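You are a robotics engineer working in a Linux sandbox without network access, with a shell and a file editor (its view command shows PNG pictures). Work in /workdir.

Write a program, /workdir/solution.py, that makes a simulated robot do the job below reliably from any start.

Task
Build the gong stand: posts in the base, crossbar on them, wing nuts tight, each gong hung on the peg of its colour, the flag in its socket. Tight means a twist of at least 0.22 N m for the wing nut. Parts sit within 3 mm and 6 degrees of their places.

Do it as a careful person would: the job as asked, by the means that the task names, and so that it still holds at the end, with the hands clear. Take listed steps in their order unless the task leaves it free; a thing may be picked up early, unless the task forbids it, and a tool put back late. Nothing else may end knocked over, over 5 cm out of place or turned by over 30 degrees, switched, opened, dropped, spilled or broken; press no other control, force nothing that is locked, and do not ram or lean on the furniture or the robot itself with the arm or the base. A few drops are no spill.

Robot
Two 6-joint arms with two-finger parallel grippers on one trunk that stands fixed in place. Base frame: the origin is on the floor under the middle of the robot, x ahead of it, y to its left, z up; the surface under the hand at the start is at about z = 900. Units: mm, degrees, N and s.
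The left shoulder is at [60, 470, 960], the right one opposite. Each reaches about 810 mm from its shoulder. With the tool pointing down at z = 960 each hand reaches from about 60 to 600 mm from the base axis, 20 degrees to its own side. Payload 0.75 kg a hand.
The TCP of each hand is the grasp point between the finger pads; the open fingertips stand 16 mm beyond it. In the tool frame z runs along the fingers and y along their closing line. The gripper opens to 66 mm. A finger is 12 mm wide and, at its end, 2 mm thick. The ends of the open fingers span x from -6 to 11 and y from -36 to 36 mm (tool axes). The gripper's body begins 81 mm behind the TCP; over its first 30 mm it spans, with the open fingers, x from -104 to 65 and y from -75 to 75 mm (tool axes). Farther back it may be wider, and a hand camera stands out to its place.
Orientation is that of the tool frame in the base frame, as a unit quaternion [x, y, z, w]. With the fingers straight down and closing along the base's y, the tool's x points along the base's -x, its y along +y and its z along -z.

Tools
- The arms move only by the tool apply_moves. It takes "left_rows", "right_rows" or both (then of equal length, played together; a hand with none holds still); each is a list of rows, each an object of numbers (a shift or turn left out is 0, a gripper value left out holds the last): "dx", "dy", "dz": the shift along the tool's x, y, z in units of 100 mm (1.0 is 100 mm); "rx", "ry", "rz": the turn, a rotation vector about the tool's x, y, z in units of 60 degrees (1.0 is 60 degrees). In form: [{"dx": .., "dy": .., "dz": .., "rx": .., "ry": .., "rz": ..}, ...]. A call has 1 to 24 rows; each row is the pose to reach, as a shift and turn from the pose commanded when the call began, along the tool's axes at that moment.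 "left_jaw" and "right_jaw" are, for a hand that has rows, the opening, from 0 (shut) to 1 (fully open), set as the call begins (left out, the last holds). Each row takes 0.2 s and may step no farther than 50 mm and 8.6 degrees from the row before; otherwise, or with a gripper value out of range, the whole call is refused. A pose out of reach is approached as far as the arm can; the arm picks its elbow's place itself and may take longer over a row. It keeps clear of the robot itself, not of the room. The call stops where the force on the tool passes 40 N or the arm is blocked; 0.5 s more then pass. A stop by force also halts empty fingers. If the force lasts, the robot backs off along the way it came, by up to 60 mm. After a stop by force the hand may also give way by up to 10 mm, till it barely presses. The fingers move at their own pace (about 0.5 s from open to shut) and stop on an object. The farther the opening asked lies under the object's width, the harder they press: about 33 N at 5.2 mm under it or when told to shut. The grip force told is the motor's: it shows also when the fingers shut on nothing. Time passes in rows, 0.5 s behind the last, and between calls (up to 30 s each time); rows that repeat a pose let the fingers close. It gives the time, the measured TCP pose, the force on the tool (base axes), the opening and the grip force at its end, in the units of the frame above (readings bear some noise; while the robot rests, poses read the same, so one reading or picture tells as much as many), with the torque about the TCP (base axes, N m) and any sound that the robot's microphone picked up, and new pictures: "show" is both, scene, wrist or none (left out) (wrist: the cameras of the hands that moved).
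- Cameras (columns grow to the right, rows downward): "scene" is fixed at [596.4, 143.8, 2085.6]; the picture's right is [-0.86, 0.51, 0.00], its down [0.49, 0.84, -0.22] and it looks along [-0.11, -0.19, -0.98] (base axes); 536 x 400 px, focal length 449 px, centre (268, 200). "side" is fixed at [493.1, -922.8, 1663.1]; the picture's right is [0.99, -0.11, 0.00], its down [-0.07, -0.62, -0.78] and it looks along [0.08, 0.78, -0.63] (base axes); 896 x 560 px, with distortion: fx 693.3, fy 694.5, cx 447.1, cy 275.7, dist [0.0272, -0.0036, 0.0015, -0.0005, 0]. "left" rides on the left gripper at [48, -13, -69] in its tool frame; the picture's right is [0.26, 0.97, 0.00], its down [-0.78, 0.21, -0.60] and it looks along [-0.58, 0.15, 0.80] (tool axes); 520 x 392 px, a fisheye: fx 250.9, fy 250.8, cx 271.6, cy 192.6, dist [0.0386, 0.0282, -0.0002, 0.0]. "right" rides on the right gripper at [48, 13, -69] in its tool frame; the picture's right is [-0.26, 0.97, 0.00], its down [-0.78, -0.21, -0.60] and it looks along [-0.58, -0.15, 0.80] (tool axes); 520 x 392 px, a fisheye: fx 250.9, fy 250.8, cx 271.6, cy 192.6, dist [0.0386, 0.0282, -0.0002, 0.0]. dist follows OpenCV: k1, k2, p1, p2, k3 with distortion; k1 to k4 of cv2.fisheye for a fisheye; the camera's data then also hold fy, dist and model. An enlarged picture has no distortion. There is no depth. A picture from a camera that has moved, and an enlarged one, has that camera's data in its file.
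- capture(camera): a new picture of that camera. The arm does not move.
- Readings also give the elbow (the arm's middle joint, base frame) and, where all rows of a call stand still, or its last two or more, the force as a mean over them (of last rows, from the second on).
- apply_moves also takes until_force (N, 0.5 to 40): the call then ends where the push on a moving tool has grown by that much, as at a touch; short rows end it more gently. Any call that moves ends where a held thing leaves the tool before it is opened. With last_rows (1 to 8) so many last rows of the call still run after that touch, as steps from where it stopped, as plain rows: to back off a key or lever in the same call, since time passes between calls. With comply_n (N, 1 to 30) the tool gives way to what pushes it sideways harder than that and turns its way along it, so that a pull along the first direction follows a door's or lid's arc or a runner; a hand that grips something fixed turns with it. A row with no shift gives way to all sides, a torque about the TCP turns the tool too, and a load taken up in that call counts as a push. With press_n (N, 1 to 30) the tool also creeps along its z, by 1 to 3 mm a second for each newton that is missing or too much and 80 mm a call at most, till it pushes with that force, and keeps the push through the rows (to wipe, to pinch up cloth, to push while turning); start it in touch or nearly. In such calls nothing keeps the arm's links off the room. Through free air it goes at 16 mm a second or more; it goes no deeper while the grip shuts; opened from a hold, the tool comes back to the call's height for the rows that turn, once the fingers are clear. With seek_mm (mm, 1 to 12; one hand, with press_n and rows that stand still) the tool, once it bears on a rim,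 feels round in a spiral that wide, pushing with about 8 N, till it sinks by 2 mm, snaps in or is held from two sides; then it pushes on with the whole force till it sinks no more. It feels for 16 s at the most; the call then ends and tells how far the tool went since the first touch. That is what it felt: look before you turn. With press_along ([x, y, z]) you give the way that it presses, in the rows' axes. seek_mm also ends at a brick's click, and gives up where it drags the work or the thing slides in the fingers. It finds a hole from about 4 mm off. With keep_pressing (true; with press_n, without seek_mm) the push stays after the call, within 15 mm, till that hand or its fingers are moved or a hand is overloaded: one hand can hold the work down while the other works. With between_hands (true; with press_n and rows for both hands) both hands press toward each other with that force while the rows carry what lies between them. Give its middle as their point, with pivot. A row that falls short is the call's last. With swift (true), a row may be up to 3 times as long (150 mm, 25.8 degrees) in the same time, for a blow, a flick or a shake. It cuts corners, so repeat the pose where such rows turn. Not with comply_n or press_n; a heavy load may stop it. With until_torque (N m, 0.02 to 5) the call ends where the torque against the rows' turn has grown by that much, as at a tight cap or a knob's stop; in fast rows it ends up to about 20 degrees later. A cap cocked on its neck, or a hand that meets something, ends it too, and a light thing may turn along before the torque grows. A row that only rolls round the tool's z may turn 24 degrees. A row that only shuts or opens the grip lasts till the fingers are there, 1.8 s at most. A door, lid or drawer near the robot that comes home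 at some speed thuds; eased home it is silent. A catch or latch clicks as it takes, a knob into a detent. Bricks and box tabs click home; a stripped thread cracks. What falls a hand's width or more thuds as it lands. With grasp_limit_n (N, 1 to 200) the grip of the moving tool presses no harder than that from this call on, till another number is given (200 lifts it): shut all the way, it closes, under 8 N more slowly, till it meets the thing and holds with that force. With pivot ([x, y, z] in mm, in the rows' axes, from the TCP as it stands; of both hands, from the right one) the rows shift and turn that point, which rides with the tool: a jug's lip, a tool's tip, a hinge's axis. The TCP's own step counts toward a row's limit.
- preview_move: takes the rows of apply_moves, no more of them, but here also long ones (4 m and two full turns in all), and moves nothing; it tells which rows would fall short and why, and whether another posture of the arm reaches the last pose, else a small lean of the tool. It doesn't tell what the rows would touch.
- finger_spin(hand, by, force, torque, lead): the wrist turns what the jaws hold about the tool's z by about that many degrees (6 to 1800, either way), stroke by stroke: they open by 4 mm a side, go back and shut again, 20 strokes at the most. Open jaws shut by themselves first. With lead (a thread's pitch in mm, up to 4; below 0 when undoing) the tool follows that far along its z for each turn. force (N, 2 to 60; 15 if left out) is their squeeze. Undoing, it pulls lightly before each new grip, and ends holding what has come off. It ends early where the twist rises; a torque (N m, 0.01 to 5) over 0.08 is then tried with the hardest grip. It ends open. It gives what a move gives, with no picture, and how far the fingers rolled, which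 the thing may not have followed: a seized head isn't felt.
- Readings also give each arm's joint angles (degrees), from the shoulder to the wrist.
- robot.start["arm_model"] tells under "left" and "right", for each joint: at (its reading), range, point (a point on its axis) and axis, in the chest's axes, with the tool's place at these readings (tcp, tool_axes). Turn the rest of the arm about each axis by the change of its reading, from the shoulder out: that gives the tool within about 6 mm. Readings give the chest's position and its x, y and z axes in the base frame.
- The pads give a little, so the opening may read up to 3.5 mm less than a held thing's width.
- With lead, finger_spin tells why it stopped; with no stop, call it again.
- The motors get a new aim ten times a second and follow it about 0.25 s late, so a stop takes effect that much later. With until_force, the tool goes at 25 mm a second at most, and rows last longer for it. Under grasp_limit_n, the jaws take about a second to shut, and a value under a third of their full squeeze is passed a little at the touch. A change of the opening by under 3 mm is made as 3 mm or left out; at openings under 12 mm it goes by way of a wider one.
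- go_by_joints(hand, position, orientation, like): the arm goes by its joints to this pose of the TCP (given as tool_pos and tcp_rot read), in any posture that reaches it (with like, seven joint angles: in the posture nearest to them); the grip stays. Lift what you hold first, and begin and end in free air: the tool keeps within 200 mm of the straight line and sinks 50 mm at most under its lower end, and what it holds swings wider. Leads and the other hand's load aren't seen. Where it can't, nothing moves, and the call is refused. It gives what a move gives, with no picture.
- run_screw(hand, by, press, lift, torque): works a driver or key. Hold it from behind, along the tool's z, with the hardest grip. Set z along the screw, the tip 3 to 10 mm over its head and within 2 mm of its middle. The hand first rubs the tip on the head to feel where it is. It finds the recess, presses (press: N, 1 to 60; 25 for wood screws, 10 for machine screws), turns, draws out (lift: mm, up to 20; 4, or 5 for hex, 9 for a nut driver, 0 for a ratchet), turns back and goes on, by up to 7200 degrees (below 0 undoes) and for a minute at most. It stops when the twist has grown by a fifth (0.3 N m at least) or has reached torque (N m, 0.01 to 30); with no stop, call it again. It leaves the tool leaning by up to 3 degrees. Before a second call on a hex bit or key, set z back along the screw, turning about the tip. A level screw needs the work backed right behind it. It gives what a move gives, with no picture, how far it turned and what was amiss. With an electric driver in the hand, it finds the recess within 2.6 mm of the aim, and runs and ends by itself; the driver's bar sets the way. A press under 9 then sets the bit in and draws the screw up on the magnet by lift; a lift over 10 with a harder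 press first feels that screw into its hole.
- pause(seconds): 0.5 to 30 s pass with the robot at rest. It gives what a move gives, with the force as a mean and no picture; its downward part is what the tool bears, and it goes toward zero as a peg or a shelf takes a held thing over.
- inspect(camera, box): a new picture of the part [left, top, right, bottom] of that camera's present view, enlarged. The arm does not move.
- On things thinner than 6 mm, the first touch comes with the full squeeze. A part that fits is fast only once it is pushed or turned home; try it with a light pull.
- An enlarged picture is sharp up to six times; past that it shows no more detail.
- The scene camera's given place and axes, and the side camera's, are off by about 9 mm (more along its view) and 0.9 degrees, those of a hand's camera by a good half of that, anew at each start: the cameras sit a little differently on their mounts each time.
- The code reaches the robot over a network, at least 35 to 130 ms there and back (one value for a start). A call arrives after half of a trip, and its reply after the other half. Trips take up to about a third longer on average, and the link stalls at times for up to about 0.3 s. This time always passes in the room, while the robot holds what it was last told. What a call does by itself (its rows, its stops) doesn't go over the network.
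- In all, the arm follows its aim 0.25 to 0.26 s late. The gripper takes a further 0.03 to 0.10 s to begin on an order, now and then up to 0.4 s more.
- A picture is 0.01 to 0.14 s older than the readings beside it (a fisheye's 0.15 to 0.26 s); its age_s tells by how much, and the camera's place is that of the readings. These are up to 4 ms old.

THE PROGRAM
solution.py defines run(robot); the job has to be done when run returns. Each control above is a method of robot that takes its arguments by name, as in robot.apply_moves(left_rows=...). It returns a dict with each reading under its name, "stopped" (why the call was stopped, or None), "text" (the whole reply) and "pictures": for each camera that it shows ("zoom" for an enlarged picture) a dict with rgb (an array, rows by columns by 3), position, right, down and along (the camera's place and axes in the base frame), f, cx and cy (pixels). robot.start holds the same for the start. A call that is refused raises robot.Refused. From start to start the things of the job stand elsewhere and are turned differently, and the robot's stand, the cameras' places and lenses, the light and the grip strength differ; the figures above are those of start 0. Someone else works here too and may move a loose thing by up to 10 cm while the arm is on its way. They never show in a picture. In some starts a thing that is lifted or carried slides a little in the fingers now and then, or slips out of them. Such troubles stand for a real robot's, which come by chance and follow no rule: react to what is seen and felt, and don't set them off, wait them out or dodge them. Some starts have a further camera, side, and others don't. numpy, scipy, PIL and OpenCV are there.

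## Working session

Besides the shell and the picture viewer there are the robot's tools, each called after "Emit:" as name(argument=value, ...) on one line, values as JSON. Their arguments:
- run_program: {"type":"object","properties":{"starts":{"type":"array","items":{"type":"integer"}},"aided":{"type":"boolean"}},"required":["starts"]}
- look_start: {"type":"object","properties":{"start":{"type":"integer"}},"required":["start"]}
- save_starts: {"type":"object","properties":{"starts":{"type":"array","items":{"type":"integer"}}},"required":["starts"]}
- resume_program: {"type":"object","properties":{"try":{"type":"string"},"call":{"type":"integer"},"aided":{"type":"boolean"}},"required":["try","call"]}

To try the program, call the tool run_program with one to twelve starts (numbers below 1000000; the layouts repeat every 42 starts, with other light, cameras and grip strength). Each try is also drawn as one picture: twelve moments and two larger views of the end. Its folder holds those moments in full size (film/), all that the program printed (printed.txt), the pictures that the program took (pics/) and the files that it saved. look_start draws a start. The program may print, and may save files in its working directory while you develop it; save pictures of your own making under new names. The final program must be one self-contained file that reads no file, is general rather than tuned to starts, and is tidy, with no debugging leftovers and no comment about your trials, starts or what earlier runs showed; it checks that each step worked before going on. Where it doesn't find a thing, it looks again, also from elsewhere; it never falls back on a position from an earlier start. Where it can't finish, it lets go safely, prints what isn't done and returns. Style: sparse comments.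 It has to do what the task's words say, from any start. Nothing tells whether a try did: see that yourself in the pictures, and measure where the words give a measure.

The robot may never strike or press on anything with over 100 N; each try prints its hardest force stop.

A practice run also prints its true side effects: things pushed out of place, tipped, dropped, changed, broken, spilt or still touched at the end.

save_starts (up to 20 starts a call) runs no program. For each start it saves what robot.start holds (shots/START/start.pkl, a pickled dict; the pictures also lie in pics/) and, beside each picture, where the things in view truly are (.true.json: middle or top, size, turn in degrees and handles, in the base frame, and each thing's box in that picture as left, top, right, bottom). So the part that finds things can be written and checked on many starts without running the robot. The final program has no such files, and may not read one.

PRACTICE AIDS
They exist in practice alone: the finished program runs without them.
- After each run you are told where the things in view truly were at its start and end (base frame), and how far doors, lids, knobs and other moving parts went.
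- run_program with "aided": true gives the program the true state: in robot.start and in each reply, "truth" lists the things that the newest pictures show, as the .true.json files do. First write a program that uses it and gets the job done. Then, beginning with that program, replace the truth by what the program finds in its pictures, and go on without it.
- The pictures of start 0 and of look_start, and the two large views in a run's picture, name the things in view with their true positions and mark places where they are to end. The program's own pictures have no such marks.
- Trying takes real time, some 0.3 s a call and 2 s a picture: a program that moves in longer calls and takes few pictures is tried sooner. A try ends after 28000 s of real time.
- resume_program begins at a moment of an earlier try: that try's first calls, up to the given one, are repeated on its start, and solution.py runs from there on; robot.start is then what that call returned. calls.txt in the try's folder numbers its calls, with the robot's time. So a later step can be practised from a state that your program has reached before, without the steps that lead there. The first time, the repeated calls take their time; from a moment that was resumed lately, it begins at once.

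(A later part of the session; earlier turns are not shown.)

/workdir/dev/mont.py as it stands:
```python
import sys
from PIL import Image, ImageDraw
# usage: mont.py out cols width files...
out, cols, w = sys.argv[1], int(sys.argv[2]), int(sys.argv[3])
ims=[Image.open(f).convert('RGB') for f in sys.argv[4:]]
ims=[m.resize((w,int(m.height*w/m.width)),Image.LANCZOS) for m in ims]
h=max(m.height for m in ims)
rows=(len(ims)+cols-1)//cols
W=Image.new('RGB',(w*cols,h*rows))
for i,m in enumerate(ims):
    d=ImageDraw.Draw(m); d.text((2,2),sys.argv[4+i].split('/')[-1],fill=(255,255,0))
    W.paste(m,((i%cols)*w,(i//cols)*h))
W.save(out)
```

```bash
cd /workdir; cat src/s70_join.py src/s75_nuts.py
```

```text
# ---------------------------------------------------------------- putting a held thing into its seat

def headroom(thing):
    return 15 + thing.kind.size / 15


class Seat:
    """The place of a held thing. It goes in against the way out, and at the entry each tip meets its target's rim."""

    def __init__(self, hold, goal, out, entry, tips):
        self.arm, self.thing, self.world = hold.arm, hold.arm.held, hold.arm.world
        self.goal, self.way, self.entry = goal, goal()[:3, :3].T @ out, entry
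        self.targets, self.tips = list(tips), np.array(list(tips.values()), float)
        self.eyes, self.posture = [], hold.q

    @property
    def out(self):
        return self.goal()[:3, :3] @ self.way

    @property
    def mouths(self):
        return at(self.goal(), self.tips) + self.entry * self.out

    def tool(self, height, aside=0.0):
        return shifted(self.goal(), height * self.out + aside) @ inv(self.thing.W) @ self.arm.W

    def misses(self):
        return at(self.thing.W, self.tips) - at(self.goal(), self.tips)

    def height(self):
        return (self.misses() @ self.out).max()

    def watch(self):
        """Brings the other hand's camera to a side from which it adds the most."""
        arm, helper = self.arm, self.world.other(self.arm)
        mouth = min(self.mouths, key=lambda p: norm(p - helper.stand[:3, 3]))
        own = unit(arm.camera.W[:3, 3] - mouth)
        later = [self.tool(self.entry), self.tool(0), backed(self.tool(0), 50)]
        keep_off = [b for W in later for b in arm.boxes(arm.nearest(W, arm.q), arm.width + PLAY)]
        keep_off += placed_boxes(self.thing.kind.boxes, self.goal())

        def cost_of(ways, _):
            return 8 * (ways @ own) ** 2 + 12 * (ways @ self.out - .3) ** 2

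        self.eyes = [arm.name] + ["scene"] * (len(self.tips) > 1)
        try:
            go(helper, vantage(helper, mouth + box_points(*3 * [(-12, 0, 12)]), (150, 340), cost_of, keep_off))
            self.eyes.append(helper.name)
        except NoWay:
            park(helper)
            self.eyes = [arm.name, "scene"]

    def look(self, size=24):
        for target, mouth, tip in zip(self.targets, self.mouths, self.tips):
            points = np.r_[mouth + box_points(*3 * [(-size, size)]), [at(self.thing.W, tip)]]
            seen = [self.world.look(eye, [target, self.thing], points, 3) for eye in self.eyes]
            for thing, verdicts in zip((target, self.thing), zip(*seen)):
                if False in verdicts and True not in verdicts and not self.world.sight(thing, self.eyes):
                    raise Slipped(self.arm) if thing is self.arm.held else Lost(thing)

    def hover(self, height, within=.5, aside=0.0):
        low = self.entry + 2 - (self.misses() @ self.out).min()
        if height > self.entry and low > 4:
            self.arm.line(shifted(self.arm.W, (low + 2) * self.out), 6, touching=True)
        W = self.tool(height, aside)
        self.arm.line(W, 8)
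        self.arm.settle(W, within, at(inv(self.arm.W) @ self.thing.W, self.tips.mean(0)), self.out)

    def feel_round(self, height, radius):
        side = frame(self.out, (1, 1, 1))[:, 0]
        ring = [self.tool(height, radius * rot(self.out, a) @ side) for a in range(0, 361, 45)]
        self.arm.play(self.arm.path_through(ring + 2 * [self.tool(height)]), touching=True)

    def touched(self):
        self.world.jostle()
        self.thing.loosen((.3, .05, .3, .5, 1, .5), self.arm.W @ pose((4.5, 0, 10)))
        self.look()

    def enter(self, depth=9):
        """Lines up at the rim by sight and goes in; where it bears on the rim, it feels round."""
        arm = self.arm
        go(arm, arm.nearest(self.tool(self.entry + headroom(self.thing)), self.posture))
        check_held(arm)
        self.watch()
        self.look()
        self.hover(self.entry + 6, 1.5)
        self.look()
        for attempt in range(6):
            self.hover(self.entry + 2.5)
            arm.line(self.tool(self.entry - depth), 5, touching=True)
            if attempt:
                self.feel_round(self.entry - depth, 1 + attempt * .7)
            self.touched()
            if self.height() < self.entry - 3.5:
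                return
        self.hover(self.entry + headroom(self.thing), 3)
        raise Trouble("the %s doesn't go in" % self.thing.name)

    def push_home(self):
        for attempt in range(3):
            for height in (0, -3, -7, -12):
                if self.height() > .6 or not height:
                    self.arm.line(self.tool(height), 6, touching=True)
            if attempt:
                self.feel_round(-8, 2 * attempt)
            self.touched()
            if self.height() < 2:
                self.arm.line(self.tool(self.height()), touching=True)
                return
        self.arm.line(self.tool(self.entry + 15), 6, touching=True)
        raise Trouble("the %s sticks" % self.thing.name)

    def release(self, parent, sigmas, sinks=0.0):
        """Lets go, and checks that the thing stays in its place."""
        thing = self.thing
        let_go(self.arm)
        thing.attach(parent)
        self.world.jostle()
        thing.loosen(sigmas, thing.W @ pose(self.tips.mean(0)))
        self.look(45)
        thing.mounted = np.linalg.norm(self.misses() + sinks * Z, axis=1).max() < 4
        if not thing.mounted:
            raise Trouble("the %s didn't stay in its place" % thing.name)


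def fetch(world, thing, target, places, out, entry, tip=(0, 0, 0), suits=lambda W: 0):
    """Takes a thing to one of its places on the target; gives the seat."""
    goals = [target.W @ place for place in places]
    hold = bring(world, thing, goals, (entry + headroom(thing)) * out, 35 * Z, suits)
    place = next(place for place, goal in zip(places, goals) if goal is hold.W)
    return Seat(hold, lambda: target.W @ place, out, entry, {target: tip})


def turned(point, step):
    return [pose(point, rot(Z, a)) for a in range(0, 360, step)]


def set_post(world, post, x):
    seat = fetch(world, post, world.base, turned((x, 0, 8), 90), Z, 26)
    seat.enter()
    seat.push_home()
    seat.release(world.base, (.5, .5, 1, 1, 1, 1))


def lay_bar(world):
    def goal():
        a, b = (at(post.W, SHOULDER * Z) for post in world.posts)
        across = np.cross(Z, b - a)
        return pose((a + b) / 2, frame(np.cross(b - a, across), across))

    hold = bring(world, world.bar, [goal()], (26 + headroom(world.bar)) * Z, 30 * Z)
    seat = Seat(hold, goal, Z, 26, {post: (x, 0, 0) for post, x in zip(world.posts, (-SPAN, SPAN))})
    seat.enter()
    seat.push_home()
    seat.release(world.base, (.5, .5, 1, 1, 1, 1))


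def start_nut(world, nut, post):
    seat = fetch(world, nut, post, turned(132 * Z, 15), Z, 6)
    seat.enter(8)
    seat.release(post, (.3, .3, 1, 1, 1, 3))


def hang_gong(world, colour):
    bar, gong, hole = world.bar, world.gongs[colour], GONG_WIDTH[colour] + 16
    seat = fetch(world, gong, bar, turned((world.pegs[colour], -25, 7 - hole), 180), -bar.W[:3, 1], 12, hole * Z)
    seat.enter(12)
    seat.hover(0, .7, -3.2 * Z)
    seat.release(bar, (.5, 1, .5, 3, 3, 5), 3.2)


def set_flag(world):
    bar = world.bar
    seat = fetch(world, world.flag, bar, turned(14 * Z, 30), Z, 13.5,
                 suits=lambda W: 60 * (angle(W[:3, 0], bar.W[:3, 0]) > 10))
    seat.enter()
    seat.push_home()
    seat.release(bar, (.5, .5, 1, 2, 2, 3))
# ---------------------------------------------------------------- tightening the wing nuts

SEATED = SHOULDER + 14
FORK = 19
TIGHT = .38


def fork_pose(arm, centre, yaw, tilt):
    """The fingertips on both sides of a point, with the tool leaning toward the shoulder."""
    outward = unit((centre - arm.stand[:3, 3]) * (1, 1, 0))
    R = rot(np.cross(outward, Z), tilt) @ frame(-Z, rot(Z, yaw) @ X)
    return pose(centre - R @ (4, 0, 16), R)


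def least_tilt(arm, centre):
    tilts = np.arange(0, 46, 3)
    poses = np.array([fork_pose(arm, centre, 0, tilt) for tilt in tilts])
    spare = arm.chain.solve(inv(arm.foot.W) @ poses)[1]
    return float(np.interp(11, spare, tilts))


def draw_near(arm, post):
    """Slides one end of the stand toward the arm, till the hand can stand nearly upright over its nut."""
    world, base = arm.world, arm.world.base
    far = next(other for other in world.posts if other is not post).W[:3, 3]
    stud = at(post.W, (SEATED + 12) * Z)
    boxes = world.fixed_boxes([thing for thing in world.things if thing.rides_on(base)])[1:]
    need = min(base.kind.cloud.gaps(base.W, boxes)[0] - 1, 5)
    options = []
    for turn, slide in itertools.product(range(-20, 21, 2), range(-30, 31, 10)):
        d = np.r_[slide * base.W[:3, 0], 0, 0, turn]
        way = [twist(share * d, far) for share in np.linspace(.2, 1, 5)]
        cost = 10 * max(least_tilt(arm, at(way[-1], stud)) - 11, 0) + 2 * abs(turn) + abs(slide)
        if base.kind.cloud.gaps([move @ base.W for move in way], boxes).min() > need:
            options.append((cost, way))
    way = min(options, key=lambda option: option[0])[1]
    shift = at(way[-1], stud) - stud
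    if norm(shift) < 8:
        return
    grips = [grip for grip in post.kind.grips if at(grip.T, (4.5, 0, 9))[2] < 70]
    found = holds(arm, [post.W], shift, grips, world.fixed_boxes([post]), PLAY)
    if not found:
        raise Trouble("no grip to draw the stand near")
    reach_for(min(found, key=lambda h: h.cost + at(h.grip.T, (4.5, 0, 9))[2] / 3), post)
    start = arm.W
    arm.play(arm.path_through([between(start, way[-1] @ start, t) for t in eased(12)]), touching=True)
    arm.set_jaw(arm.width + PLAY)
    moved = untwist(arm.W @ inv(start), stud)
    base.T = twist(moved * (1, 1, 0, 0, 0, 1), stud) @ base.T
    base.loosen((3, 3, 0, 0, 0, 3), pose(stud))
    arm.line(backed(arm.W, 45))
    world.jostle()
    if not world.sight(base, ("scene", arm.name)):
        raise Lost(base)
    world.look("scene", [world.bar])
    world.look(arm.name, [base, post])


def turn_fork(arm, fork, span):
    """One stroke; gives how far it went, and whether it ended because the nut bears."""
    start, back = arm.W, 0.0
    for _ in range(8):
        path = arm.path_through([fork(a) for a in np.linspace(back, span, int((span - back) / 7) + 3)[1:]])
        stopped = arm.play(path, touching=True, until_torque=.15)
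        back = (yaw_of(start[:3, 1]) - yaw_of(arm.W[:3, 1]) + 5) % 360 - 5 if stopped else span
        if stopped:
            back += 4
            arm.line(fork(back), touching=True)
        if arm.wrench[5] > .14 or back > span - 5 or norm(arm.wrench[:3]) > 14:
            break
    return back, arm.wrench[5] > .14


def pull_tight(arm, centre):
    """Pinches the boss as well and turns on about the stud in small steps; gives the turn and the twist that it met."""
    start, turn = shifted(arm.W, -2 * Z), 0
    arm.line(start, touching=True)
    arm.set_jaw(0)
    while arm.wrench[5] < TIGHT and turn < 48 and arm.q[5] < arm.chain.high[5] - 7 and arm.width < FORK + 3:
        turn += 3
        arm.line(twist(np.r_[0, 0, 0, 0, 0, -turn], centre) @ start, touching=True)
    return turn, arm.wrench[5]


def tighten(world, nut, post):
    """Runs a nut down by its wings, the fingers standing beside its boss like a fork, till the twist is reached."""
    arm = min(world.arms, key=lambda arm: norm(post.centre - arm.stand[:3, 3]))
    for _ in range(2):
        if least_tilt(arm, at(post.W, (SEATED + 12) * Z)) > 14:
            draw_near(arm, post)

    def fork(back, up=0.0):
        centre = at(nut.W, 7 * Z) + up * Z
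        return fork_pose(arm, centre, yaw - back, least_tilt(arm, centre + 5 * Z))

    def first_posture(up):
        centre, wings = at(nut.W, 7 * Z) + up * Z, yaw_of(nut.W[:3, 0])
        options = [(q, a) for a in (wings + 80, wings + 260)
                   for q in arm.solve(fork_pose(arm, centre, a, least_tilt(arm, centre + 5 * Z)))[0]
                   if abs(q[3]) < 90 and q[5] > arm.chain.low[5] + 6]
        return min(options, key=lambda option: option[0][5])

    def see():
        near = at(nut.W, box_points((-25, 25), (-25, 25), (-40, 25)))
        if False in world.look(arm.name, [post, world.bar], near, 3):
            world.base.loosen((2, 2, 0, 0, 0, 3), nut.W)
            if not world.sight(world.base, ("scene",)):
                raise Lost(world.base)
            world.look(arm.name, [post, world.bar], near, 3)
        if not world.sight(nut, (arm.name,)):
            raise Lost(nut)

    arm.set_jaw(50)
    q, yaw = first_posture(35)
    go(arm, q)
    see()
    for _ in range(20):
        q, yaw = first_posture(6)
        arm.play(joint_path(arm.q, q, 4 + int(np.abs(q - arm.q).max() / 22)), swift=True)
        see()
        arm.line(fork(0))
        arm.settle(fork(0), 1.2, tries=4)
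        arm.set_jaw(FORK)
        back, bears = turn_fork(arm, fork, arm.chain.high[5] - 12 - arm.q[5])
        more, torque = pull_tight(arm, nut.W[:3, 3]) if bears else (0, 0)
        turn = max(back + more + (yaw_of(nut.W[:3, 0]) + 45 - yaw + 90) % 180 - 90, 0)
        arm.line(shifted(arm.W, 2 * Z), touching=True, jaw=42)
        nut.T = nut.T @ pose((0, 0, -turn / 360), rot(Z, -turn))
        nut.loosen((.3, .3, .2, .7, .7, 12))
        world.jostle()
        arm.line(fork(back + more - 10, 35 if torque > TIGHT else 6), jaw=50)
        if torque > TIGHT:
            see()
            if at(inv(world.bar.W), nut.W[:3, 3])[2] > SEATED - SHOULDER + 2.5:
                raise Trouble("a wing nut binds before it is down")
            world.tight.append(nut)
            return
    raise Trouble("a wing nut doesn't come tight")
```

```bash
cd /workdir/dev; cat tr.sh st.py; ls ../runs/028_start5 | head -30; head -90 ../runs/028_start5/log.txt | cut -c1-150
```

```text
for d in /workdir/runs/$1*; do echo == $(basename $d) $(grep CHECKP $d/log.txt | tail -1 | awk '{print "rss",$NF}'); grep -E "TROUBLE|STOP|SOUND|pull_tight" $d/log.txt | grep -v "STOP.*torque\|STOP.*twist" | sed -E 's/^\[([0-9]+) [^]]*\]/\1/; s/apply_moves stopped in //; s/; the commanded.*//; s/is not where it was thought to be//; s/<(g|_send2|play|send|bring|fetch)\b//g; s/TROUBLE //' | cut -c1-130 | awk '{k=$0; sub(/^[0-9]+ /,"",k); if(k==p){n++} else {if(n)print "   x" n+1; n=0; print}; p=k} END{if(n)print "   x" n+1}'; done
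import re,sys,glob,collections,numpy as np
for r in sorted(glob.glob('/workdir/runs/%s*'%sys.argv[1])):
    D=collections.defaultdict(list); cal=0
    for l in open(r+'/log.txt'):
        if 'CHECKPOINT' in l: cal=1
        m=re.search(r'fit (\w+) (\w+) q ([\d.]+) sup (\d+) \[(.*?)\] sd \[(.*?)\]',l)
        if m and cal: D[m[1]].append((float(m[3]),np.linalg.norm(np.array(m[5].split(),float)[:3])))
    print(r[-11:],*['%s n%d bad %.2f d50 %.1f d90 %.1f d98 %.1f |'%(c,len(v),np.mean(np.array(v)[:,0]<.55),*np.percentile([d for q,d in v if q>=.55] or [0],[50,90,98])) for c,v in sorted(D.items())])
calls.txt
ck_0.pkl
ck_end.pkl
f0022_scene_base.jpg
f0023_scene_gong_holder.jpg
f0024_scene_post_holder.jpg
f0026_scene_crossbar.jpg
f0028_left_base.jpg
f0028_left_fingers.jpg
f0031_left_base.jpg
f0031_left_fingers.jpg
f0034_left_base.jpg
f0034_left_fingers.jpg
f0038_left_base.jpg
f0038_left_fingers.jpg
f0041_left_base.jpg
f0041_left_fingers.jpg
f0045_left_base.jpg
f0045_left_crossbar.jpg
f0045_left_fingers.jpg
f0045_left_gong_holder.jpg
f0045_left_post_holder.jpg
f0050_right_base.jpg
f0050_right_fingers.jpg
f0053_right_base.jpg
f0053_right_fingers.jpg
f0055_right_base.jpg
f0055_right_fingers.jpg
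f0057_right_base.jpg
f0057_right_fingers.jpg
[22 13/33]   fit scene base q 0.92 sup 287 [-0.  -0.2  1.4  1.1 -1.  -0. ] sd [2.6 2.6 6.7 1.2 1.2 2.6]
[22 13/33] locate 5.4s  base 
[23 13/36]   fit scene gong_holder q 0.81 sup 116 [ 0.1 -0.1 -4.   1.6  1.3 -0.1] sd [2.6 2.6 4.  1.1 1.1 2.6]
[23 13/36] locate 3.8s  gong holder 
[24 13/42]   fit scene post_holder q 0.82 sup 123 [-0.3 -1.3 -2.4 -0.3 -0.7 -0. ] sd [2.7 2.6 2.8 1.  1.1 2.6]
[24 13/42] locate 5.9s  post holder 
[26 13/51]   fit scene crossbar q 0.84 sup 419 [ 0.3  0.4 -2.2 -0.4 -0.1 -0. ] sd [2.6 2.6 1.9 1.  1.1 2.6]
[26 13/51] locate 7.6s  crossbar 
[28 30/55]   fit left fingers q 0.89 sup 56 [-4.1  3.   3.6  0.2  0.3 -0.5] sd [7.  6.3 6.4 0.5 0.5 0.5]
[28 30/56]   fit left base q 0.60 sup 201 [-17.2  17.9  -0.4   1.3   2.1   0.3] sd [30.6 20.6 29.9  3.4  4.   3.3]
[31 37/62]   fit left fingers q 0.70 sup 44 [-0.2 -0.   0.1 -0.1 -0.2 -0.1] sd [0.6 0.4 0.6 0.4 0.4 0.3]
[31 37/64]   fit left base q 0.77 sup 523 [  3.2  20.3 -21.5   3.5   0.    1.6] sd [6.4 9.7 9.3 1.9 1.3 1.3]
[34 47/72]   fit left fingers q 0.86 sup 55 [ 0.   0.1 -0.   0.1  0.2 -0. ] sd [0.5 0.3 0.5 0.3 0.3 0.3]
[34 47/72]   fit left base q 0.80 sup 263 [-0.6  6.4 -8.5  1.   0.4 -0. ] sd [4.3 3.9 4.8 1.1 1.2 1.1]
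[38 61/82]   fit left fingers q 0.82 sup 52 [ 0.1 -0.   0.   0.2 -0.1 -0. ] sd [0.3 0.3 0.5 0.3 0.3 0.2]
[38 61/83]   fit left base q 0.65 sup 294 [-0.1  7.6 -3.1  0.   0.5  0.2] sd [5.3 5.4 5.1 1.2 1.3 1.2]
[41 73/91]   fit left fingers q 0.87 sup 55 [-0.1  0.1  0.  -0.  -0.1 -0.1] sd [0.4 0.3 0.4 0.2 0.3 0.2]
[41 73/92]   fit left base q 0.68 sup 278 [  1.7 -17.7   5.1  -1.9  -0.4  -0.8] sd [3.9 5.3 3.8 1.2 1.2 1.1]
[45 86/101]   fit left fingers q 0.76 sup 48 [-0.  -0.  -0.   0.1  0.1 -0. ] sd [0.3 0.3 0.4 0.2 0.2 0.2]
[45 86/101]   fit left base q 0.75 sup 251 [ 3.2  0.5 -3.4  0.1  0.8 -0.6] sd [3.3 3.4 3.3 1.1 1.1 1. ]
[45 86/101]   fit left fingers q 0.89 sup 57 [ 0.   0.   0.  -0.1 -0.3  0.1] sd [7.  6.3 6.4 0.5 0.5 0.5]
[45 86/101]   fit left base q 0.85 sup 183 [ 1.4 -4.6 -1.3  0.3 -0.1  0.3] sd [30.1 20.4 29.2  3.4  4.   3.3]
[45 86/102]   fit left gong_holder q 0.67 sup 69 [ 0.7  0.9  1.   1.8  0.8 -0.7] sd [2.8 1.9 3.5 1.1 1.3 1.1]
[45 86/102]   fit left post_holder q 0.76 sup 15 [-1.6 -0.2 -1.1 -0.2 -0.1 -0.1] sd [1.8 1.3 2.  1.  1.1 1. ]
[45 86/102]   fit left fingers q 0.70 sup 44 [-0.  -0.  -0.1  0.2 -0.   0.1] sd [0.6 0.5 0.6 0.4 0.4 0.3]
[45 86/102]   fit left base q 0.88 sup 252 [-0.1 10.1 -5.3  1.   0.3  1.2] sd [5.6 8.4 7.4 1.6 1.2 1.2]
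[45 86/102]   fit left crossbar q 0.73 sup 229 [-1.6  0.7 -1.5 -0.1  0.2 -0.7] sd [1.4 1.4 1.7 1.  1.1 1. ]
[45 86/102]   fit left gong_holder q 0.92 sup 76 [ 0.5  0.2 -1.9 -0.6  0.5 -0.3] sd [1.3 1.2 1.6 1.  1.  1. ]
[45 86/102]   fit left fingers q 0.84 sup 53 [ 0.1  0.   0.  -0.3 -0.1 -0.3] sd [0.5 0.3 0.5 0.3 0.3 0.3]
[45 86/103]   fit left base q 0.83 sup 166 [-7.  -6.6 -1.3 -0.3  0.8 -0.6] sd [2.8 2.6 3.7 1.1 1.2 1.1]
[45 86/103]   fit left crossbar q 0.66 sup 12 [-1.2  0.2 -1.7 -0.  -0.1 -0.4] sd [1.4 1.3 1.4 1.  1.  1. ]
[45 86/103]   fit left gong_holder q 0.88 sup 76 [ 1.5  1.9 -3.2 -0.   0.4  0. ] sd [1.3 1.2 1.3 1.  1.  1. ]
[45 86/103]   fit left post_holder q 0.74 sup 15 [-1.3 -0.5  1.7 -0.2  0.1 -0.2] sd [5.  2.2 4.9 1.1 1.1 1.1]
[45 86/103]   fit left fingers q 0.83 sup 53 [ 0.1 -0.1 -0.1  0.1  0.  -0. ] sd [0.3 0.3 0.5 0.3 0.2 0.2]
[45 86/103]   fit left base q 0.78 sup 177 [ 0.6  1.4 -0.2 -0.1  0.3  0.6] sd [1.7 2.2 1.6 1.1 1.1 1.1]
[45 86/103]   fit left crossbar q 0.75 sup 67 [ 1.1  1.3 -0.5 -0.5  0.2 -0.6] sd [1.1 1.2 1.3 1.  1.  1. ]
[45 86/104]   fit left gong_holder q 0.84 sup 81 [ 0.5 -0.4  3.8 -0.5 -0.2 -0.8] sd [1.8 1.8 2.  1.3 1.3 1.2]
[45 86/104]   fit left post_holder q 0.77 sup 25 [-2.1 -0.6 -0.1  0.   0.1 -0.2] sd [1.3 1.2 1.5 1.  1.  1. ]
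[45 86/104]   fit left fingers q 0.87 sup 55 [-0.1  0.1  0.   0.1 -0.1 -0.1] sd [0.4 0.3 0.4 0.1 0.2 0.2]
[45 86/104]   fit left base q 0.92 sup 234 [-0.1  1.9 -0.2  0.3  0.8  0.6] sd [1.7 1.9 1.7 1.  1.  1. ]
[45 86/104]   fit left crossbar q 0.83 sup 110 [-0.4  1.  -1.   0.1 -0.1 -0.3] sd [1.1 1.2 1.3 1.  1.  1. ]
[45 86/104]   fit left gong_holder q 0.91 sup 27 [ 0.3 -1.3 -1.9 -0.4 -0.2 -0.1] sd [1.3 1.2 1.7 1.2 1.2 1.1]
[45 86/104]   fit left fingers q 0.77 sup 49 [-0.  -0.  -0.   0.   0.  -0.1] sd [0.3 0.3 0.4 0.2 0.1 0.2]
[45 86/104]   fit left base q 0.87 sup 109 [-0.4  0.7 -0.4  0.2  0.9  0.5] sd [1.4 1.6 1.4 1.  1.  1. ]
[45 86/104]   fit left crossbar q 0.73 sup 61 [ 1.4  1.2 -0.4 -0.2  0.2  0.1] sd [1.1 1.1 1.4 1.  1.  1. ]
[45 86/104]   fit left gong_holder q 0.91 sup 115 [ 2.5 -0.2 -2.1 -0.3 -0.3 -0.3] sd [1.2 1.1 1.4 1.1 1.1 1. ]
[45 86/104] calibrate 52.9s left 
[50 106/117]   fit right fingers q 0.68 sup 43 [-10.4 -11.3   6.6   0.4  -0.7   0.2] sd [6.7 6.4 6.6 0.5 0.5 0.5]
[50 106/118]   fit right base q 0.59 sup 270 [35.6 26.  11.1  3.4  1.2 -1. ] sd [31.  19.9 26.4  3.4  3.6  3.6]
[53 113/125]   fit right fingers q 0.35 sup 22 [ 0.2  0.1 -0.  -0.   0.1  0.3] sd [0.5 0.5 0.6 0.4 0.4 0.4]
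[53 113/126]   fit right base q 0.75 sup 323 [18.1 -4.2  5.2 -0.7 -2.2 -2.2] sd [ 9.7  9.  11.   1.8  1.4  1.5]
[55 118/130]   fit right fingers q 0.52 sup 33 [ 0.6 -0.  -0.1 -0.3 -0.  -0.1] sd [0.7 0.4 0.5 0.4 0.4 0.3]
[55 118/130]   fit right base q 0.74 sup 212 [ 7.8 -7.9  2.2  0.9 -0.8 -0.3] sd [4.  3.4 4.1 1.1 1.2 1.1]
[57 124/135]   fit right fingers q 0.56 sup 35 [ 0.1  0.3 -0.3 -0.1 -0.5  0.1] sd [0.5 0.4 0.7 0.3 0.4 0.3]
[57 124/136]   fit right base q 0.60 sup 342 [ 3.1 -0.5 -9.  -3.   1.1 -0.4] sd [5.5 5.1 5.  1.2 1.3 1.2]
[60 131/142]   fit right fingers q 0.41 sup 26 [ 0.1  0.2  0.   0.1 -0.2 -0.2] sd [0.4 0.5 0.4 0.3 0.3 0.3]
[60 131/142]   fit right base q 0.69 sup 392 [ 1.1  5.3  0.4 -0.4 -1.8 -0.5] sd [4.  3.6 4.4 1.2 1.3 1.1]
[65 150/154]   fit right fingers q 0.64 sup 40 [-0.2  0.   0.1 -0.2 -0.3  0.1] sd [0.6 0.3 0.5 0.3 0.3 0.3]
[65 150/155]   fit right base q 0.72 sup 333 [ 8.5 -4.2 -0.4  1.  -1.5 -0.2] sd [5.2 5.1 5.5 1.2 1.3 1.2]
[65 150/155]   fit right fingers q 0.74 sup 47 [-0.3 -0.6  0.4  0.4 -0.4  0.2] sd [6.7 6.4 6.6 0.5 0.5 0.5]
[65 150/155]   fit right base q 0.86 sup 150 [-14.8  20.    1.9   0.9   2.5   1.7] sd [33.  21.7 29.1  3.4  3.7  3.6]
[65 150/155]   fit right crossbar q 0.52 sup 77 [ 5.9  4.4 -0.6  1.2  1.3 -0.6] sd [2.  2.6 3.6 1.1 1.3 1.1]
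[65 150/155]   fit right gong_holder q 0.37 sup 5 [ 0.8 -0.3 -0.9 -0.1  0.1  0.1] sd [2.1 2.9 2.4 1.1 1.4 1.1]
[65 150/155]   fit right post_holder q 0.55 sup 50 [ 3.2  1.3  0.8  0.4 -1.5 -0.4] sd [2.5 2.9 3.3 1.1 1.3 1.1]
[65 150/156]   fit right fingers q 0.38 sup 24 [ 0.  -0.   0.  -0.2  0.2  0.2] sd [0.5 0.5 0.7 0.4 0.4 0.4]
[65 150/156]   fit right base q 0.94 sup 168 [-4.   8.5 13.3  1.4 -0.3  1. ] sd [10.1 10.  13.3  1.8  1.4  1.7]
[65 150/156]   fit right crossbar q 0.25 sup 52 [-2.  -5.4  1.1  0.6 -0.2  0. ] sd [1.4 3.1 2.  1.1 1.1 1.1]
[65 150/156]   fit right gong_holder q 0.67 sup 41 [ 2.   1.2 -8.9  0.5 -1.6 -0. ] sd [2.3 2.9 2.6 1.1 1.2 1.1]
[65 150/156]   fit right fingers q 0.55 sup 35 [ 0.3  0.  -0.1 -0.3 -0.  -0.2] sd [0.7 0.4 0.5 0.4 0.4 0.3]
[65 150/156]   fit right base q 0.52 sup 26 [-2.4 -8.  -9.5  0.1  0.6 -0. ] sd [3.6 3.4 5.  1.1 1.2 1.2]
[65 150/156]   fit right crossbar q 0.23 sup 21 [ 0.3 -6.1 -3.6  0.1  0.8  0.3] sd [3.4 3.4 3.6 1.1 1.2 1.2]
[65 150/157]   fit right post_holder q 0.67 sup 66 [-1.3 -4.  -6.  -0.1  0.8 -0.3] sd [3.4 3.4 4.3 1.1 1.2 1.2]
[65 150/157]   fit right fingers q 0.56 sup 36 [ 0.   0.1 -0.2 -0.  -0.4  0. ] sd [0.5 0.4 0.7 0.3 0.4 0.3]
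[65 150/157]   fit right base q 0.57 sup 119 [-3.9 -2.1 -2.3 -0.4  1.3  0.3] sd [3.3 2.5 2.3 1.1 1.2 1.1]
[65 150/157]   fit right crossbar q 0.38 sup 134 [ 5.7  2.4 -1.7 -0.4 -0.7 -1.2] sd [3.3 2.5 2.  1.1 1.2 1.1]
[65 150/157]   fit right fingers q 0.43 sup 27 [ 0.1  0.3 -0.   0.1 -0.3 -0.3] sd [0.5 0.7 0.5 0.3 0.4 0.3]
[65 150/158]   fit right base q 0.87 sup 146 [-1.5  1.5  5.1 -0.1  0.5 -0.3] sd [4.5 2.4 3.1 1.1 1.2 1.1]
[65 150/159]   fit right crossbar q 0.18 sup 69 [ 0.5 -1.7  0.1  0.3  0.1 -0.5] sd [1.3 1.6 1.5 1.  1.  1. ]
[65 150/159]   fit right gong_holder q 0.64 sup 40 [-2.5 -0.3 -4.2  1.2 -1.2 -0.9] sd [2.3 2.4 2.3 1.2 1.4 1.9]
[65 150/159]   fit right fingers q 0.67 sup 42 [-0.2 -0.   0.  -0.2 -0.4  0.1] sd [0.6 0.4 0.6 0.3 0.3 0.2]
[65 150/159]   fit right base q 0.35 sup 22 [ 3.4  1.   4.   0.4 -0.2 -0.3] sd [1.7 1.9 2.2 1.  1.1 1. ]
[65 150/160]   fit right crossbar q 0.20 sup 44 [ 1.7  2.5  0.2 -0.  -0.5 -0.6] sd [1.7 1.9 1.8 1.1 1.1 1.1]
[65 150/161]   fit right post_holder q 0.59 sup 55 [ 4.5  1.4  5.1  0.5 -2.  -0.2] sd [1.9 2.  2.3 1.1 1.1 1.1]
[65 150/161] calibrate 47.0s right 
[68 163/174]   fit scene wing_nut q 0.72 sup 54 [-0.  -0.2 -0.4 -0.5  0.3  1.1] sd [2.6 2.6 1.7 1.5 1.6 2.6]
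[68 163/174] locate 6.0s  wing nut 
[69 163/183]   fit scene wing_nut q 0.72 sup 51 [ 0.4  1.4 -0.3 -0.1  0.3  0.4] sd [2.6 2.6 1.8 1.6 1.5 2.6]
[69 163/183] locate 8.9s  wing nut 
[69 163/183] ('base', [520.0, -98.0]) ('crossbar', [386.0, -188.0]) ('flag', [532.0, -468.0]) ('gong holder', [458.0, 191.0]) ('post holder', [527.0, 
[69 163/183] CHECKPOINT 0 call 69 rss 361
```

```bash
cd /workdir/dev; python3 st.py 028; python3 st.py 027; cd ../runs/028_start5; python3 ../../dev/mont.py /tmp/m.jpg 3 1560 f0050_right_fingers.jpg f0050_right_base.jpg f0053_right_fingers.jpg f0053_right_base.jpg f0057_right_base.jpg f0060_right_base.jpg
```

```text
/028_start0 left n175 bad 0.00 d50 0.8 d90 1.8 d98 2.8 | right n182 bad 0.01 d50 0.7 d90 1.6 d98 2.6 | scene n12 bad 0.00 d50 1.2 d90 1.8 d98 5.0 |
/028_start1 left n102 bad 0.00 d50 0.9 d90 1.8 d98 2.2 | right n108 bad 0.01 d50 0.7 d90 1.7 d98 2.4 | scene n22 bad 0.00 d50 0.3 d90 0.8 d98 1.6 |
028_start13 left n52 bad 0.08 d50 1.5 d90 2.6 d98 2.9 | right n69 bad 0.12 d50 0.7 d90 1.5 d98 2.1 | scene n14 bad 0.21 d50 0.4 d90 1.6 d98 2.0 |
028_start14 left n187 bad 0.00 d50 0.7 d90 1.8 d98 2.7 | right n187 bad 0.00 d50 0.8 d90 1.8 d98 3.6 | scene n24 bad 0.00 d50 0.6 d90 1.9 d98 4.4 |
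/028_start2
/028_start3 left n46 bad 0.22 d50 1.1 d90 4.7 d98 9.2 | right n68 bad 0.43 d50 1.1 d90 2.1 d98 3.5 | scene n38 bad 0.71 d50 1.0 d90 1.9 d98 3.1 |
/028_start5 right n11 bad 1.00 d50 0.0 d90 0.0 d98 0.0 | scene n10 bad 0.00 d50 1.2 d90 1.4 d98 1.4 |
/028_start6 left n157 bad 0.06 d50 0.9 d90 2.8 d98 6.1 | right n192 bad 0.13 d50 1.2 d90 4.4 d98 8.5 | scene n31 bad 0.00 d50 0.9 d90 2.0 d98 6.0 |
/027_start0
/027_start1
027_start10 left n189 bad 0.02 d50 0.7 d90 1.8 d98 2.7 | right n200 bad 0.03 d50 0.7 d90 2.1 d98 3.3 | scene n24 bad 0.00 d50 0.6 d90 1.2 d98 1.4 |
027_start11 left n179 bad 0.00 d50 0.8 d90 1.9 d98 3.4 | right n175 bad 0.00 d50 0.9 d90 2.1 d98 3.2 | scene n15 bad 0.00 d50 0.5 d90 1.2 d98 1.3 |
/027_start2
/027_start3 left n100 bad 0.26 d50 0.8 d90 4.4 d98 7.1 | right n130 bad 0.42 d50 0.8 d90 1.8 d98 5.3 | scene n102 bad 0.51 d50 0.4 d90 2.3 d98 5.4 |
/027_start4 left n193 bad 0.01 d50 0.8 d90 1.9 d98 2.5 | right n171 bad 0.02 d50 0.7 d90 1.9 d98 3.5 | scene n22 bad 0.00 d50 0.4 d90 1.2 d98 5.3 |
/027_start5 left n32 bad 0.03 d50 1.1 d90 3.2 d98 3.8 | right n65 bad 0.05 d50 0.8 d90 2.2 d98 5.1 | scene n28 bad 0.14 d50 0.5 d90 0.7 d98 1.6 |
/027_start6 left n100 bad 0.01 d50 1.0 d90 2.2 d98 2.8 | right n139 bad 0.18 d50 0.9 d90 2.1 d98 3.1 | scene n29 bad 0.10 d50 0.7 d90 2.8 d98 5.1 |
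/027_start7 left n166 bad 0.01 d50 0.8 d90 2.2 d98 3.5 | right n153 bad 0.01 d50 0.9 d90 2.4 d98 3.5 | scene n19 bad 0.00 d50 0.5 d90 1.7 d98 3.1 |
```

View /tmp/m.jpg

```text
read_image /tmp/m.jpg failed: ret.returncode=1, ret.stderr=b'convert: the picture is 4680x2352 pixels; each side may be at most 4096\n'
```

```bash
cd /workdir/runs/028_start5; python3 ../../dev/mont.py /tmp/m.jpg 3 520 f0050_right_fingers.jpg f0050_right_base.jpg f0053_right_fingers.jpg f0053_right_base.jpg f0057_right_base.jpg f0060_right_base.jpg
```

```text
(no output)
```

View /tmp/m.jpg

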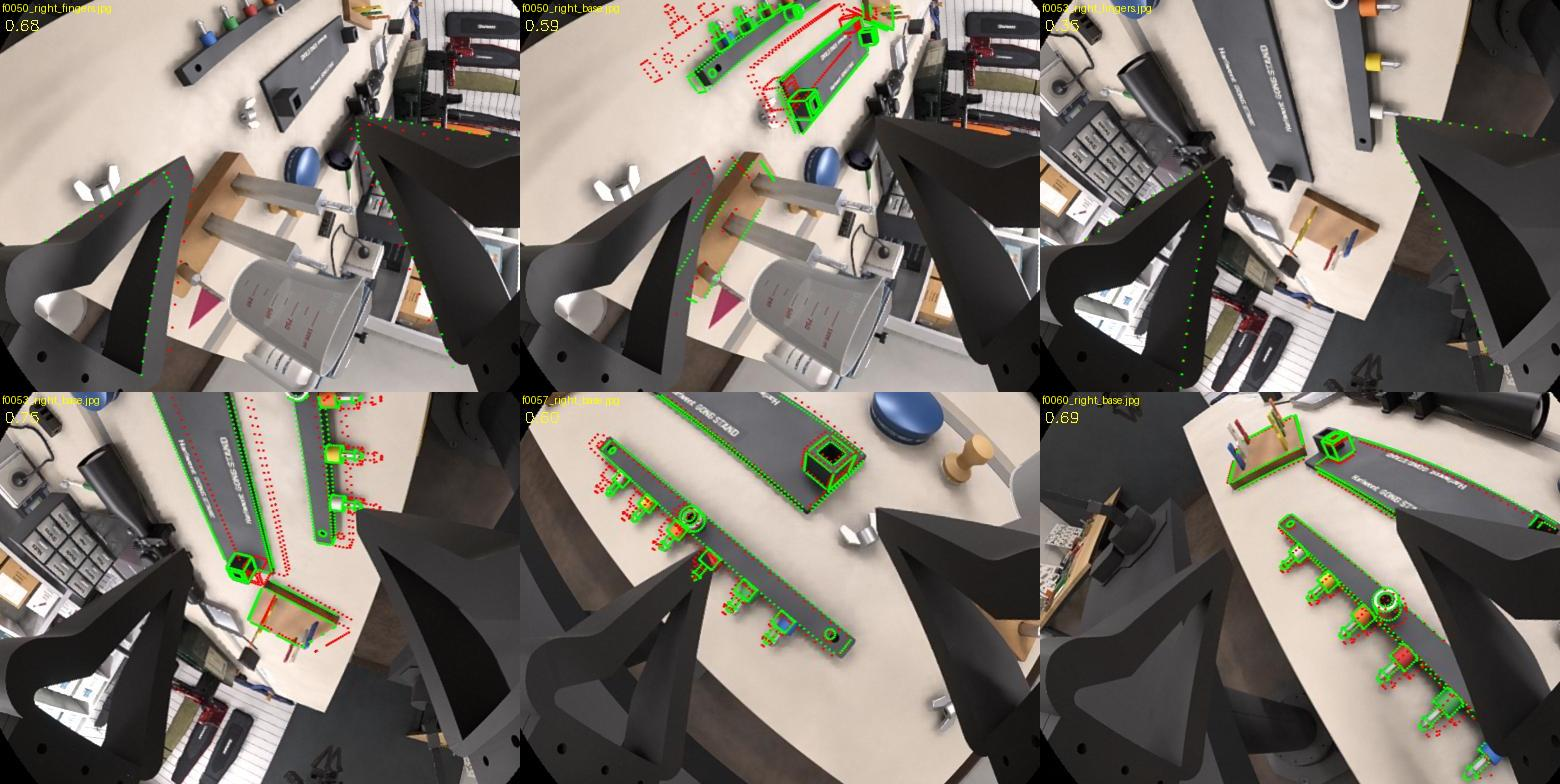

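```bash
cd /workdir/runs/028_start5; sed -n 47,53p calls.txt | cut -c1-260; ls pics | head -80 | tr '\n' ' '; cat pics/$(ls pics | grep right.json | sed -n 2p); ls -la | grep -v jpg; du -sh /workdir/runs; df -h /workdir | tail -1; sed -n 1,3p moves.txt
```

```text
47 100.9 s apply_moves
48 101.8 s apply_moves
49 105.5 s apply_moves
50 105.5 s capture
51 111.7 s apply_moves
52 113.0 s apply_moves
53 113.1 s capture
000_left.json 000_left.png 000_right.json 000_right.png 000_scene.json 000_scene.png 000_side.json 000_side.png 008_scene.json 008_scene.png 009_zoom.json 009_zoom.png 010_zoom.json 010_zoom.png 011_zoom.json 011_zoom.png 012_zoom.json 012_zoom.png 013_zoom.json 013_zoom.png 014_zoom.json 014_zoom.png 015_zoom.json 015_zoom.png 016_zoom.json 016_zoom.png 017_zoom.json 017_zoom.png 018_zoom.json 018_zoom.png 019_zoom.json 019_zoom.png 020_zoom.json 020_zoom.png 021_zoom.json 021_zoom.png 022_zoom.json 022_zoom.png 023_zoom.json 023_zoom.png 024_zoom.json 024_zoom.png 026_zoom.json 026_zoom.png 027_zoom.json 027_zoom.png 028_zoom.json 028_zoom.png 029_zoom.json 029_zoom.png 032_left.json 032_left.png 036_left.json 036_left.png 040_left.json 040_left.png 046_left.json 046_left.png 051_left.json 051_left.png 057_left.json 057_left.png 064_right.json 064_right.png 068_right.json 068_right.png 071_right.json 071_right.png 073_right.json 073_right.png 077_right.json 077_right.png 084_right.json 084_right.png 088_zoom.json 088_zoom.png 089_zoom.json 089_zoom.png 095_zoom.json 095_zoom.png {"position": [371.1, -450.7, 1102.1], "right": [0.3705, 0.4479, 0.8137], "down": [0.6285, -0.766, 0.1353], "along": [0.6839, 0.4613, -0.5653], "f": 250.9, "cx": 271.6, "cy": 192.6, "fy": 250.8, "dist": [0.0386, 0.0282, -0.0002, 0.0], "model": "fisheye", "age_s": 0.245}total 39288
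drwxr-xr-x  4 agent agent     4096 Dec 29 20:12 .
drwxr-xr-x 53 agent agent     4096 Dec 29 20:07 ..
-rw-r--r--  1 agent agent     2525 Jan  1  1970 calls.txt
-rw-r--r--  1 agent agent 17090364 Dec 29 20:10 ck_0.pkl
-rw-r--r--  1 agent agent 17090360 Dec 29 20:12 ck_end.pkl
drwxr-xr-x  2 agent agent     4096 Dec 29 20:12 film
-rw-r--r--  1 agent agent  1257135 Jan  1  1970 film.png
-rw-r--r--  1 agent agent   443048 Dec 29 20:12 fits.pkl
-rw-r--r--  1 agent agent    13647 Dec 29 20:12 log.txt
-rw-r--r--  1 agent agent     7447 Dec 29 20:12 moves.txt
drwxr-xr-x  2 agent agent     4096 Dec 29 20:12 pics
-rw-r--r--  1 agent agent      111 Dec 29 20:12 printed.txt
-rw-r--r--  1 agent agent   113460 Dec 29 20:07 solution.py
-rw-r--r--  1 agent agent  2533144 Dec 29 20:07 top0021.pkl
5.5G	/workdir/runs
/dev/vda        252G  7.5G   74G  10% /
3 1 24.75 -14.659 95.767 -0.015 94.91 -0.18 24.789 -13.95 95.95 0.283 95.004 -0.025 1.2 -0.2 0.7 -0.06 0.02 -0.04 -1.0 -1.0 1.0 -0.15 -1.0 -1.0 0.0 0.0 0.0 0.0 0.0 0.0 66.0
5 -1 -25.25 -14.659 95.767 -0.0 94.91 -0.18 -24.749 -13.81 95.785 0.052 95.103 0.103 1.5 -0.3 0.5 0.06 -0.02 -0.04 -1.0 -1.0 1.0 -0.0 -1.0 -1.0 0.0 0.0 0.0 0.0 0.0 0.0 66.0
27 1 -33.637 4.754 95.304 -26.626 41.298 -12.553 -33.486 5.089 96.053 -25.801 41.857 -12.84 -1.6 1.0 -0.6 0.04 0.02 -0.04 -1.0 1.0 0.07 -1.0 -1.0 -1.0 0.105 -0.025 0.025 -0.141 -0.002 0.012 66.0
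```

```bash
cd /workdir/dev; cat kinsim.py off.py b2.py res.py ed.py build.py
```

```text
# kinematic stand-in for the robot: tests planning and routing only
exec(open('/workdir/dev/off.py').read())
import numpy as np
EXPECT={}; STROKES=collections.Counter(); ROWS=[0]; NR=np.random.default_rng(1)
def _send(self,aims,jaw=None,**how):
    ROWS[0]+=len(aims)+2.5
    if jaw is not None: self.width=max(jaw,EXPECT.pop('w',0)) if jaw==0 else jaw
    self.aim=aims[-1]; self.joints.read=self.aim+(NR.normal(size=6)*.05 if jaw is None else 0); self.joints.nudge(0); self.wrench=np.zeros(6)
Arm.send=_send
Arm.lag=lambda s,q,w:np.zeros(6)
Arm.go_by_joints=lambda s,q:s.send([q])
_obs=World.observe; World.note=lambda *a:None
World.look=lambda s,c,things,*a,**k:[True]*len(things)
World.picture=lambda *a,**k:None
World.observe=lambda *a,**k:True
_co=close_on
def close_on(arm,thing,grip): EXPECT['w']=grip.width-.7; _co(arm,thing,grip)
_to=take_over
def take_over(arm,thing):
    _to(arm,thing); P=arm.W@pose((4.5,0,10)); d=NR.normal(size=6)*(.6,0,.6,.5,1.2,.5)
    thing.T=inv(arm.W)@P@twist(d,0*Z)@inv(P)@thing.W
def turn_fork(arm,fork,span):
    arm.play(arm.path_through([fork(a) for a in np.linspace(0,span,30)[1:]]),touching=True)
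    STROKES[arm.name]+=1
    if STROKES[arm.name]%3==0:
        n=min(arm.world.nuts,key=lambda n:norm(n.centre-arm.W[:3,3])); n.T[2,3]=126.5; return span-40,True
    return span,False
pull_tight=lambda arm,c:(10,.5)
_rel=Seat.release
def release(s,*a):
    s.thing.T=inv(s.arm.W)@shifted(s.goal(),-Z*(a[2] if len(a)>2 else 0)); _rel(s,*a)
Seat.release=release
def world_of(s):
    class Rb: start=start(s)
    w=World(Rb); T=truth(s); w.robot=None
    from_truth(w,T); w.pegs=dict(zip(COLOURS,PEGS))
    for t in w.things: t.fade(0); t.loosen(6*[.01])
    v=w.whole['scene']
    for t in 2*[w.base,w.bar,w.gong_holder,w.post_holder]:
        t.loosen((.5,.5,.1,.1,.1,.5)); _obs(w,v,'scene',t,least=.35)
    v.T=w.cameras['scene'].W
    World.picture=lambda *a,**k:v
    global top_view
    def tv(world,camera):
        (x0,x1),(y0,y1)=AREA; x,y=np.meshgrid(np.arange(x0,x1),np.arange(y1,y0,-1)); uv=v.pixels(np.dstack([x,y,np.full(x.shape,900.)])); eye=v.T[:3,3]
        return View(dict(rgb=np.clip(v.sample(uv),1,255)*v.inside(uv,0)[...,None],f=eye[2]-900,position=eye,cx=eye[0]-x0+.5,cy=y1-eye[1]+.5,right=X,down=-Y,along=-Z))
    top_view=tv; sv=Survey(w); w.rim=sv.outline()
    own=[t for t in w.things]
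    w.clutter=[b for b in sv.clutter() if b[0][0,3]>w.base.centre[0]+30 and min(t.kind.cloud.gaps(t.W,[b])[0] for t in own)>8]
    World.picture=lambda *a,**k:None
    clear_view(w)
    return w
LINES=[]
def log(*a): LINES.append(' '.join(str(np.round(x,2)) if isinstance(x,(np.ndarray,float)) else str(x) for x in a))
def job(w,tag,k0=0):
    b0=w.base.W.copy(); out=[]; t0=time.time(); ROWS[0]=0; STROKES.clear()
    for k,(name,step) in enumerate(steps_of(w)):
        if k<k0: continue
        n=len(LINES); why=persist(w,step,3); L=LINES[n:]
        out.append('%s%s%s%s%s'%(k,'h'*sum(l.startswith('pass_to') for l in L),'r'*sum(l.startswith('put_down') for l in L),'d'*sum(l.startswith('draw_near') for l in L),'!'*sum(l.startswith('TROUBLE') for l in L)))
        for l in [l for l in L if l.startswith('TROUBLE')][:1]: out.append('['+l[16:130]+']')
        if why: checkpoint(w,'%s_%d'%(tag,k)); out.append('FAIL'); break
    print(tag,' '.join(o for o in out if not o.isdigit()),'| cpu %.0f move %.0f base %.0f %.0f'%(time.time()-t0,ROWS[0]*.2,norm((w.base.W-b0)[:3,3]),angle(w.base.W[:3,0],b0[:3,0])),flush=True)
if __name__=='__main__':
    for s in sys.argv[1:]:
        job(ck(s,'0') if '_' in s else world_of(int(s)),s)
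import sys; sys.path.insert(0,'/workdir/dev'); exec(open('/workdir/dev/lib.py').read())
import os; os.makedirs('/tmp/off',exist_ok=True); os.chdir('/tmp/off')
exec(open('/workdir/dev/h.py').read())
def ck(run,tag): return restore(None,glob.glob('/workdir/runs/%s*/ck_%s.pkl'%(run,tag))[0])[0]
def log(*a): print(*[np.round(x,2) if isinstance(x,(np.ndarray,float)) else x for x in a])
from lib import *
import time,sys
def fake(s,f):
    global top_view
    class Rb: start=pickle.load(open(f'/workdir/shots/{s}/start.pkl','rb'))
    w=World(Rb); v=View(pickle.load(open(f,'rb')))
    import lib; lib.top_view=lambda *a: v
    for a in w.arms: a.joints.read=np.array([25.0*a.side,-14,96,0,95,0]); a.joints.nudge(0)
    w.look=lambda *a,**k:[True]
    w.rest_on_table=lambda t:None
    return w,v
if __name__=='__main__':
  ims=[]
  for f in sorted(glob.glob(sys.argv[1])):
    s=int(f.split('start')[1].split('/')[0]); w,v=fake(s,f); S=Survey(w); T=truth(s); out=[]
    fit0=S.fit; Q=[]
    def fit(*a,**k): r=fit0(*a,**k); Q.append((round(r[0],2),r[1])); return r
    S.fit=fit
    for th in (w.base,w.bar,w.gong_holder,w.post_holder,*w.nuts):
        t=time.time(); Q.clear(); ok=S.find(th)
        same=[q for q,W in Q if norm(W[:3,3]-th.W[:3,3])<4 and norm(rotvec(W[:3,:3].T@th.W[:3,:3]))<12]
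        oth=[q for q,W in Q if not(norm(W[:3,3]-th.W[:3,3])<4 and norm(rotvec(W[:3,:3].T@th.W[:3,:3]))<12)]
        out.append('%s %.2f/%.2f %.0fs'%('ok' if ok else 'NO',max(same+[0]),max(oth+[0]),time.time()-t))
    print(s,' | '.join(out))
    print('  ',S.match_colours([at(w.bar.W,box_points((x-4,x+4),(-18,-11),(10,13))) for x in PEGS]), S.match_colours([at(w.gong_holder.W@G,box_points((-9,9),(-2,2),(15,55))) for G in GONG_SLOTS]))
    im=draw(v,[(t.kind.shape,t.W) for t in w.things if t.found],k=1)
    bs=S.clutter()
    for B,h in bs:
        a,b=(v.pixels(np.r_[(B[:3,3]+k*h)[:2],900]).astype(int) for k in(-1,1)); cv2.rectangle(im,tuple(a),tuple(b),(255,0,0) if h[2]>50 else (0,0,255),1)
    ims.append(im)
  show('m.png',cv2.resize(grid(ims,4),None,fx=.7,fy=.7,interpolation=cv2.INTER_AREA))
import sys,glob,os
# usage: res.py run tag k0 k1
run,tag,k0,k1=sys.argv[1:5]
p=glob.glob('/workdir/runs/%s*/ck_%s.pkl'%(run,tag))[0]
open('/tmp/r1.py','w').write(open('/workdir/dev/r1.py').read().replace('%r',repr((p,int(k0),int(k1))),1))
os.system('cd /workdir/dev; python3 build.py h.py /tmp/r1.py')
print(os.path.basename(os.path.dirname(p)),[l for l in open(os.path.dirname(p)+'/log.txt') if 'CHECKPOINT '+tag+' ' in l])
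import glob
def sub(f,a,b,n=1):
    f=glob.glob('/workdir/src/s%s*'%f)[0] if f[0]!='/' else f
    s=open(f).read(); assert a in s,(f,a); open(f,'w').write(s.replace(a,b,n))
import sys,glob
# usage: build.py [extra files...]  -> solution.py
src=[open(f).read().strip('\n') for f in sorted(glob.glob('/workdir/src/s*.py'))+sys.argv[1:]]
open('/workdir/solution.py','w').write('\n\n\n'.join(src)+'\n')
```

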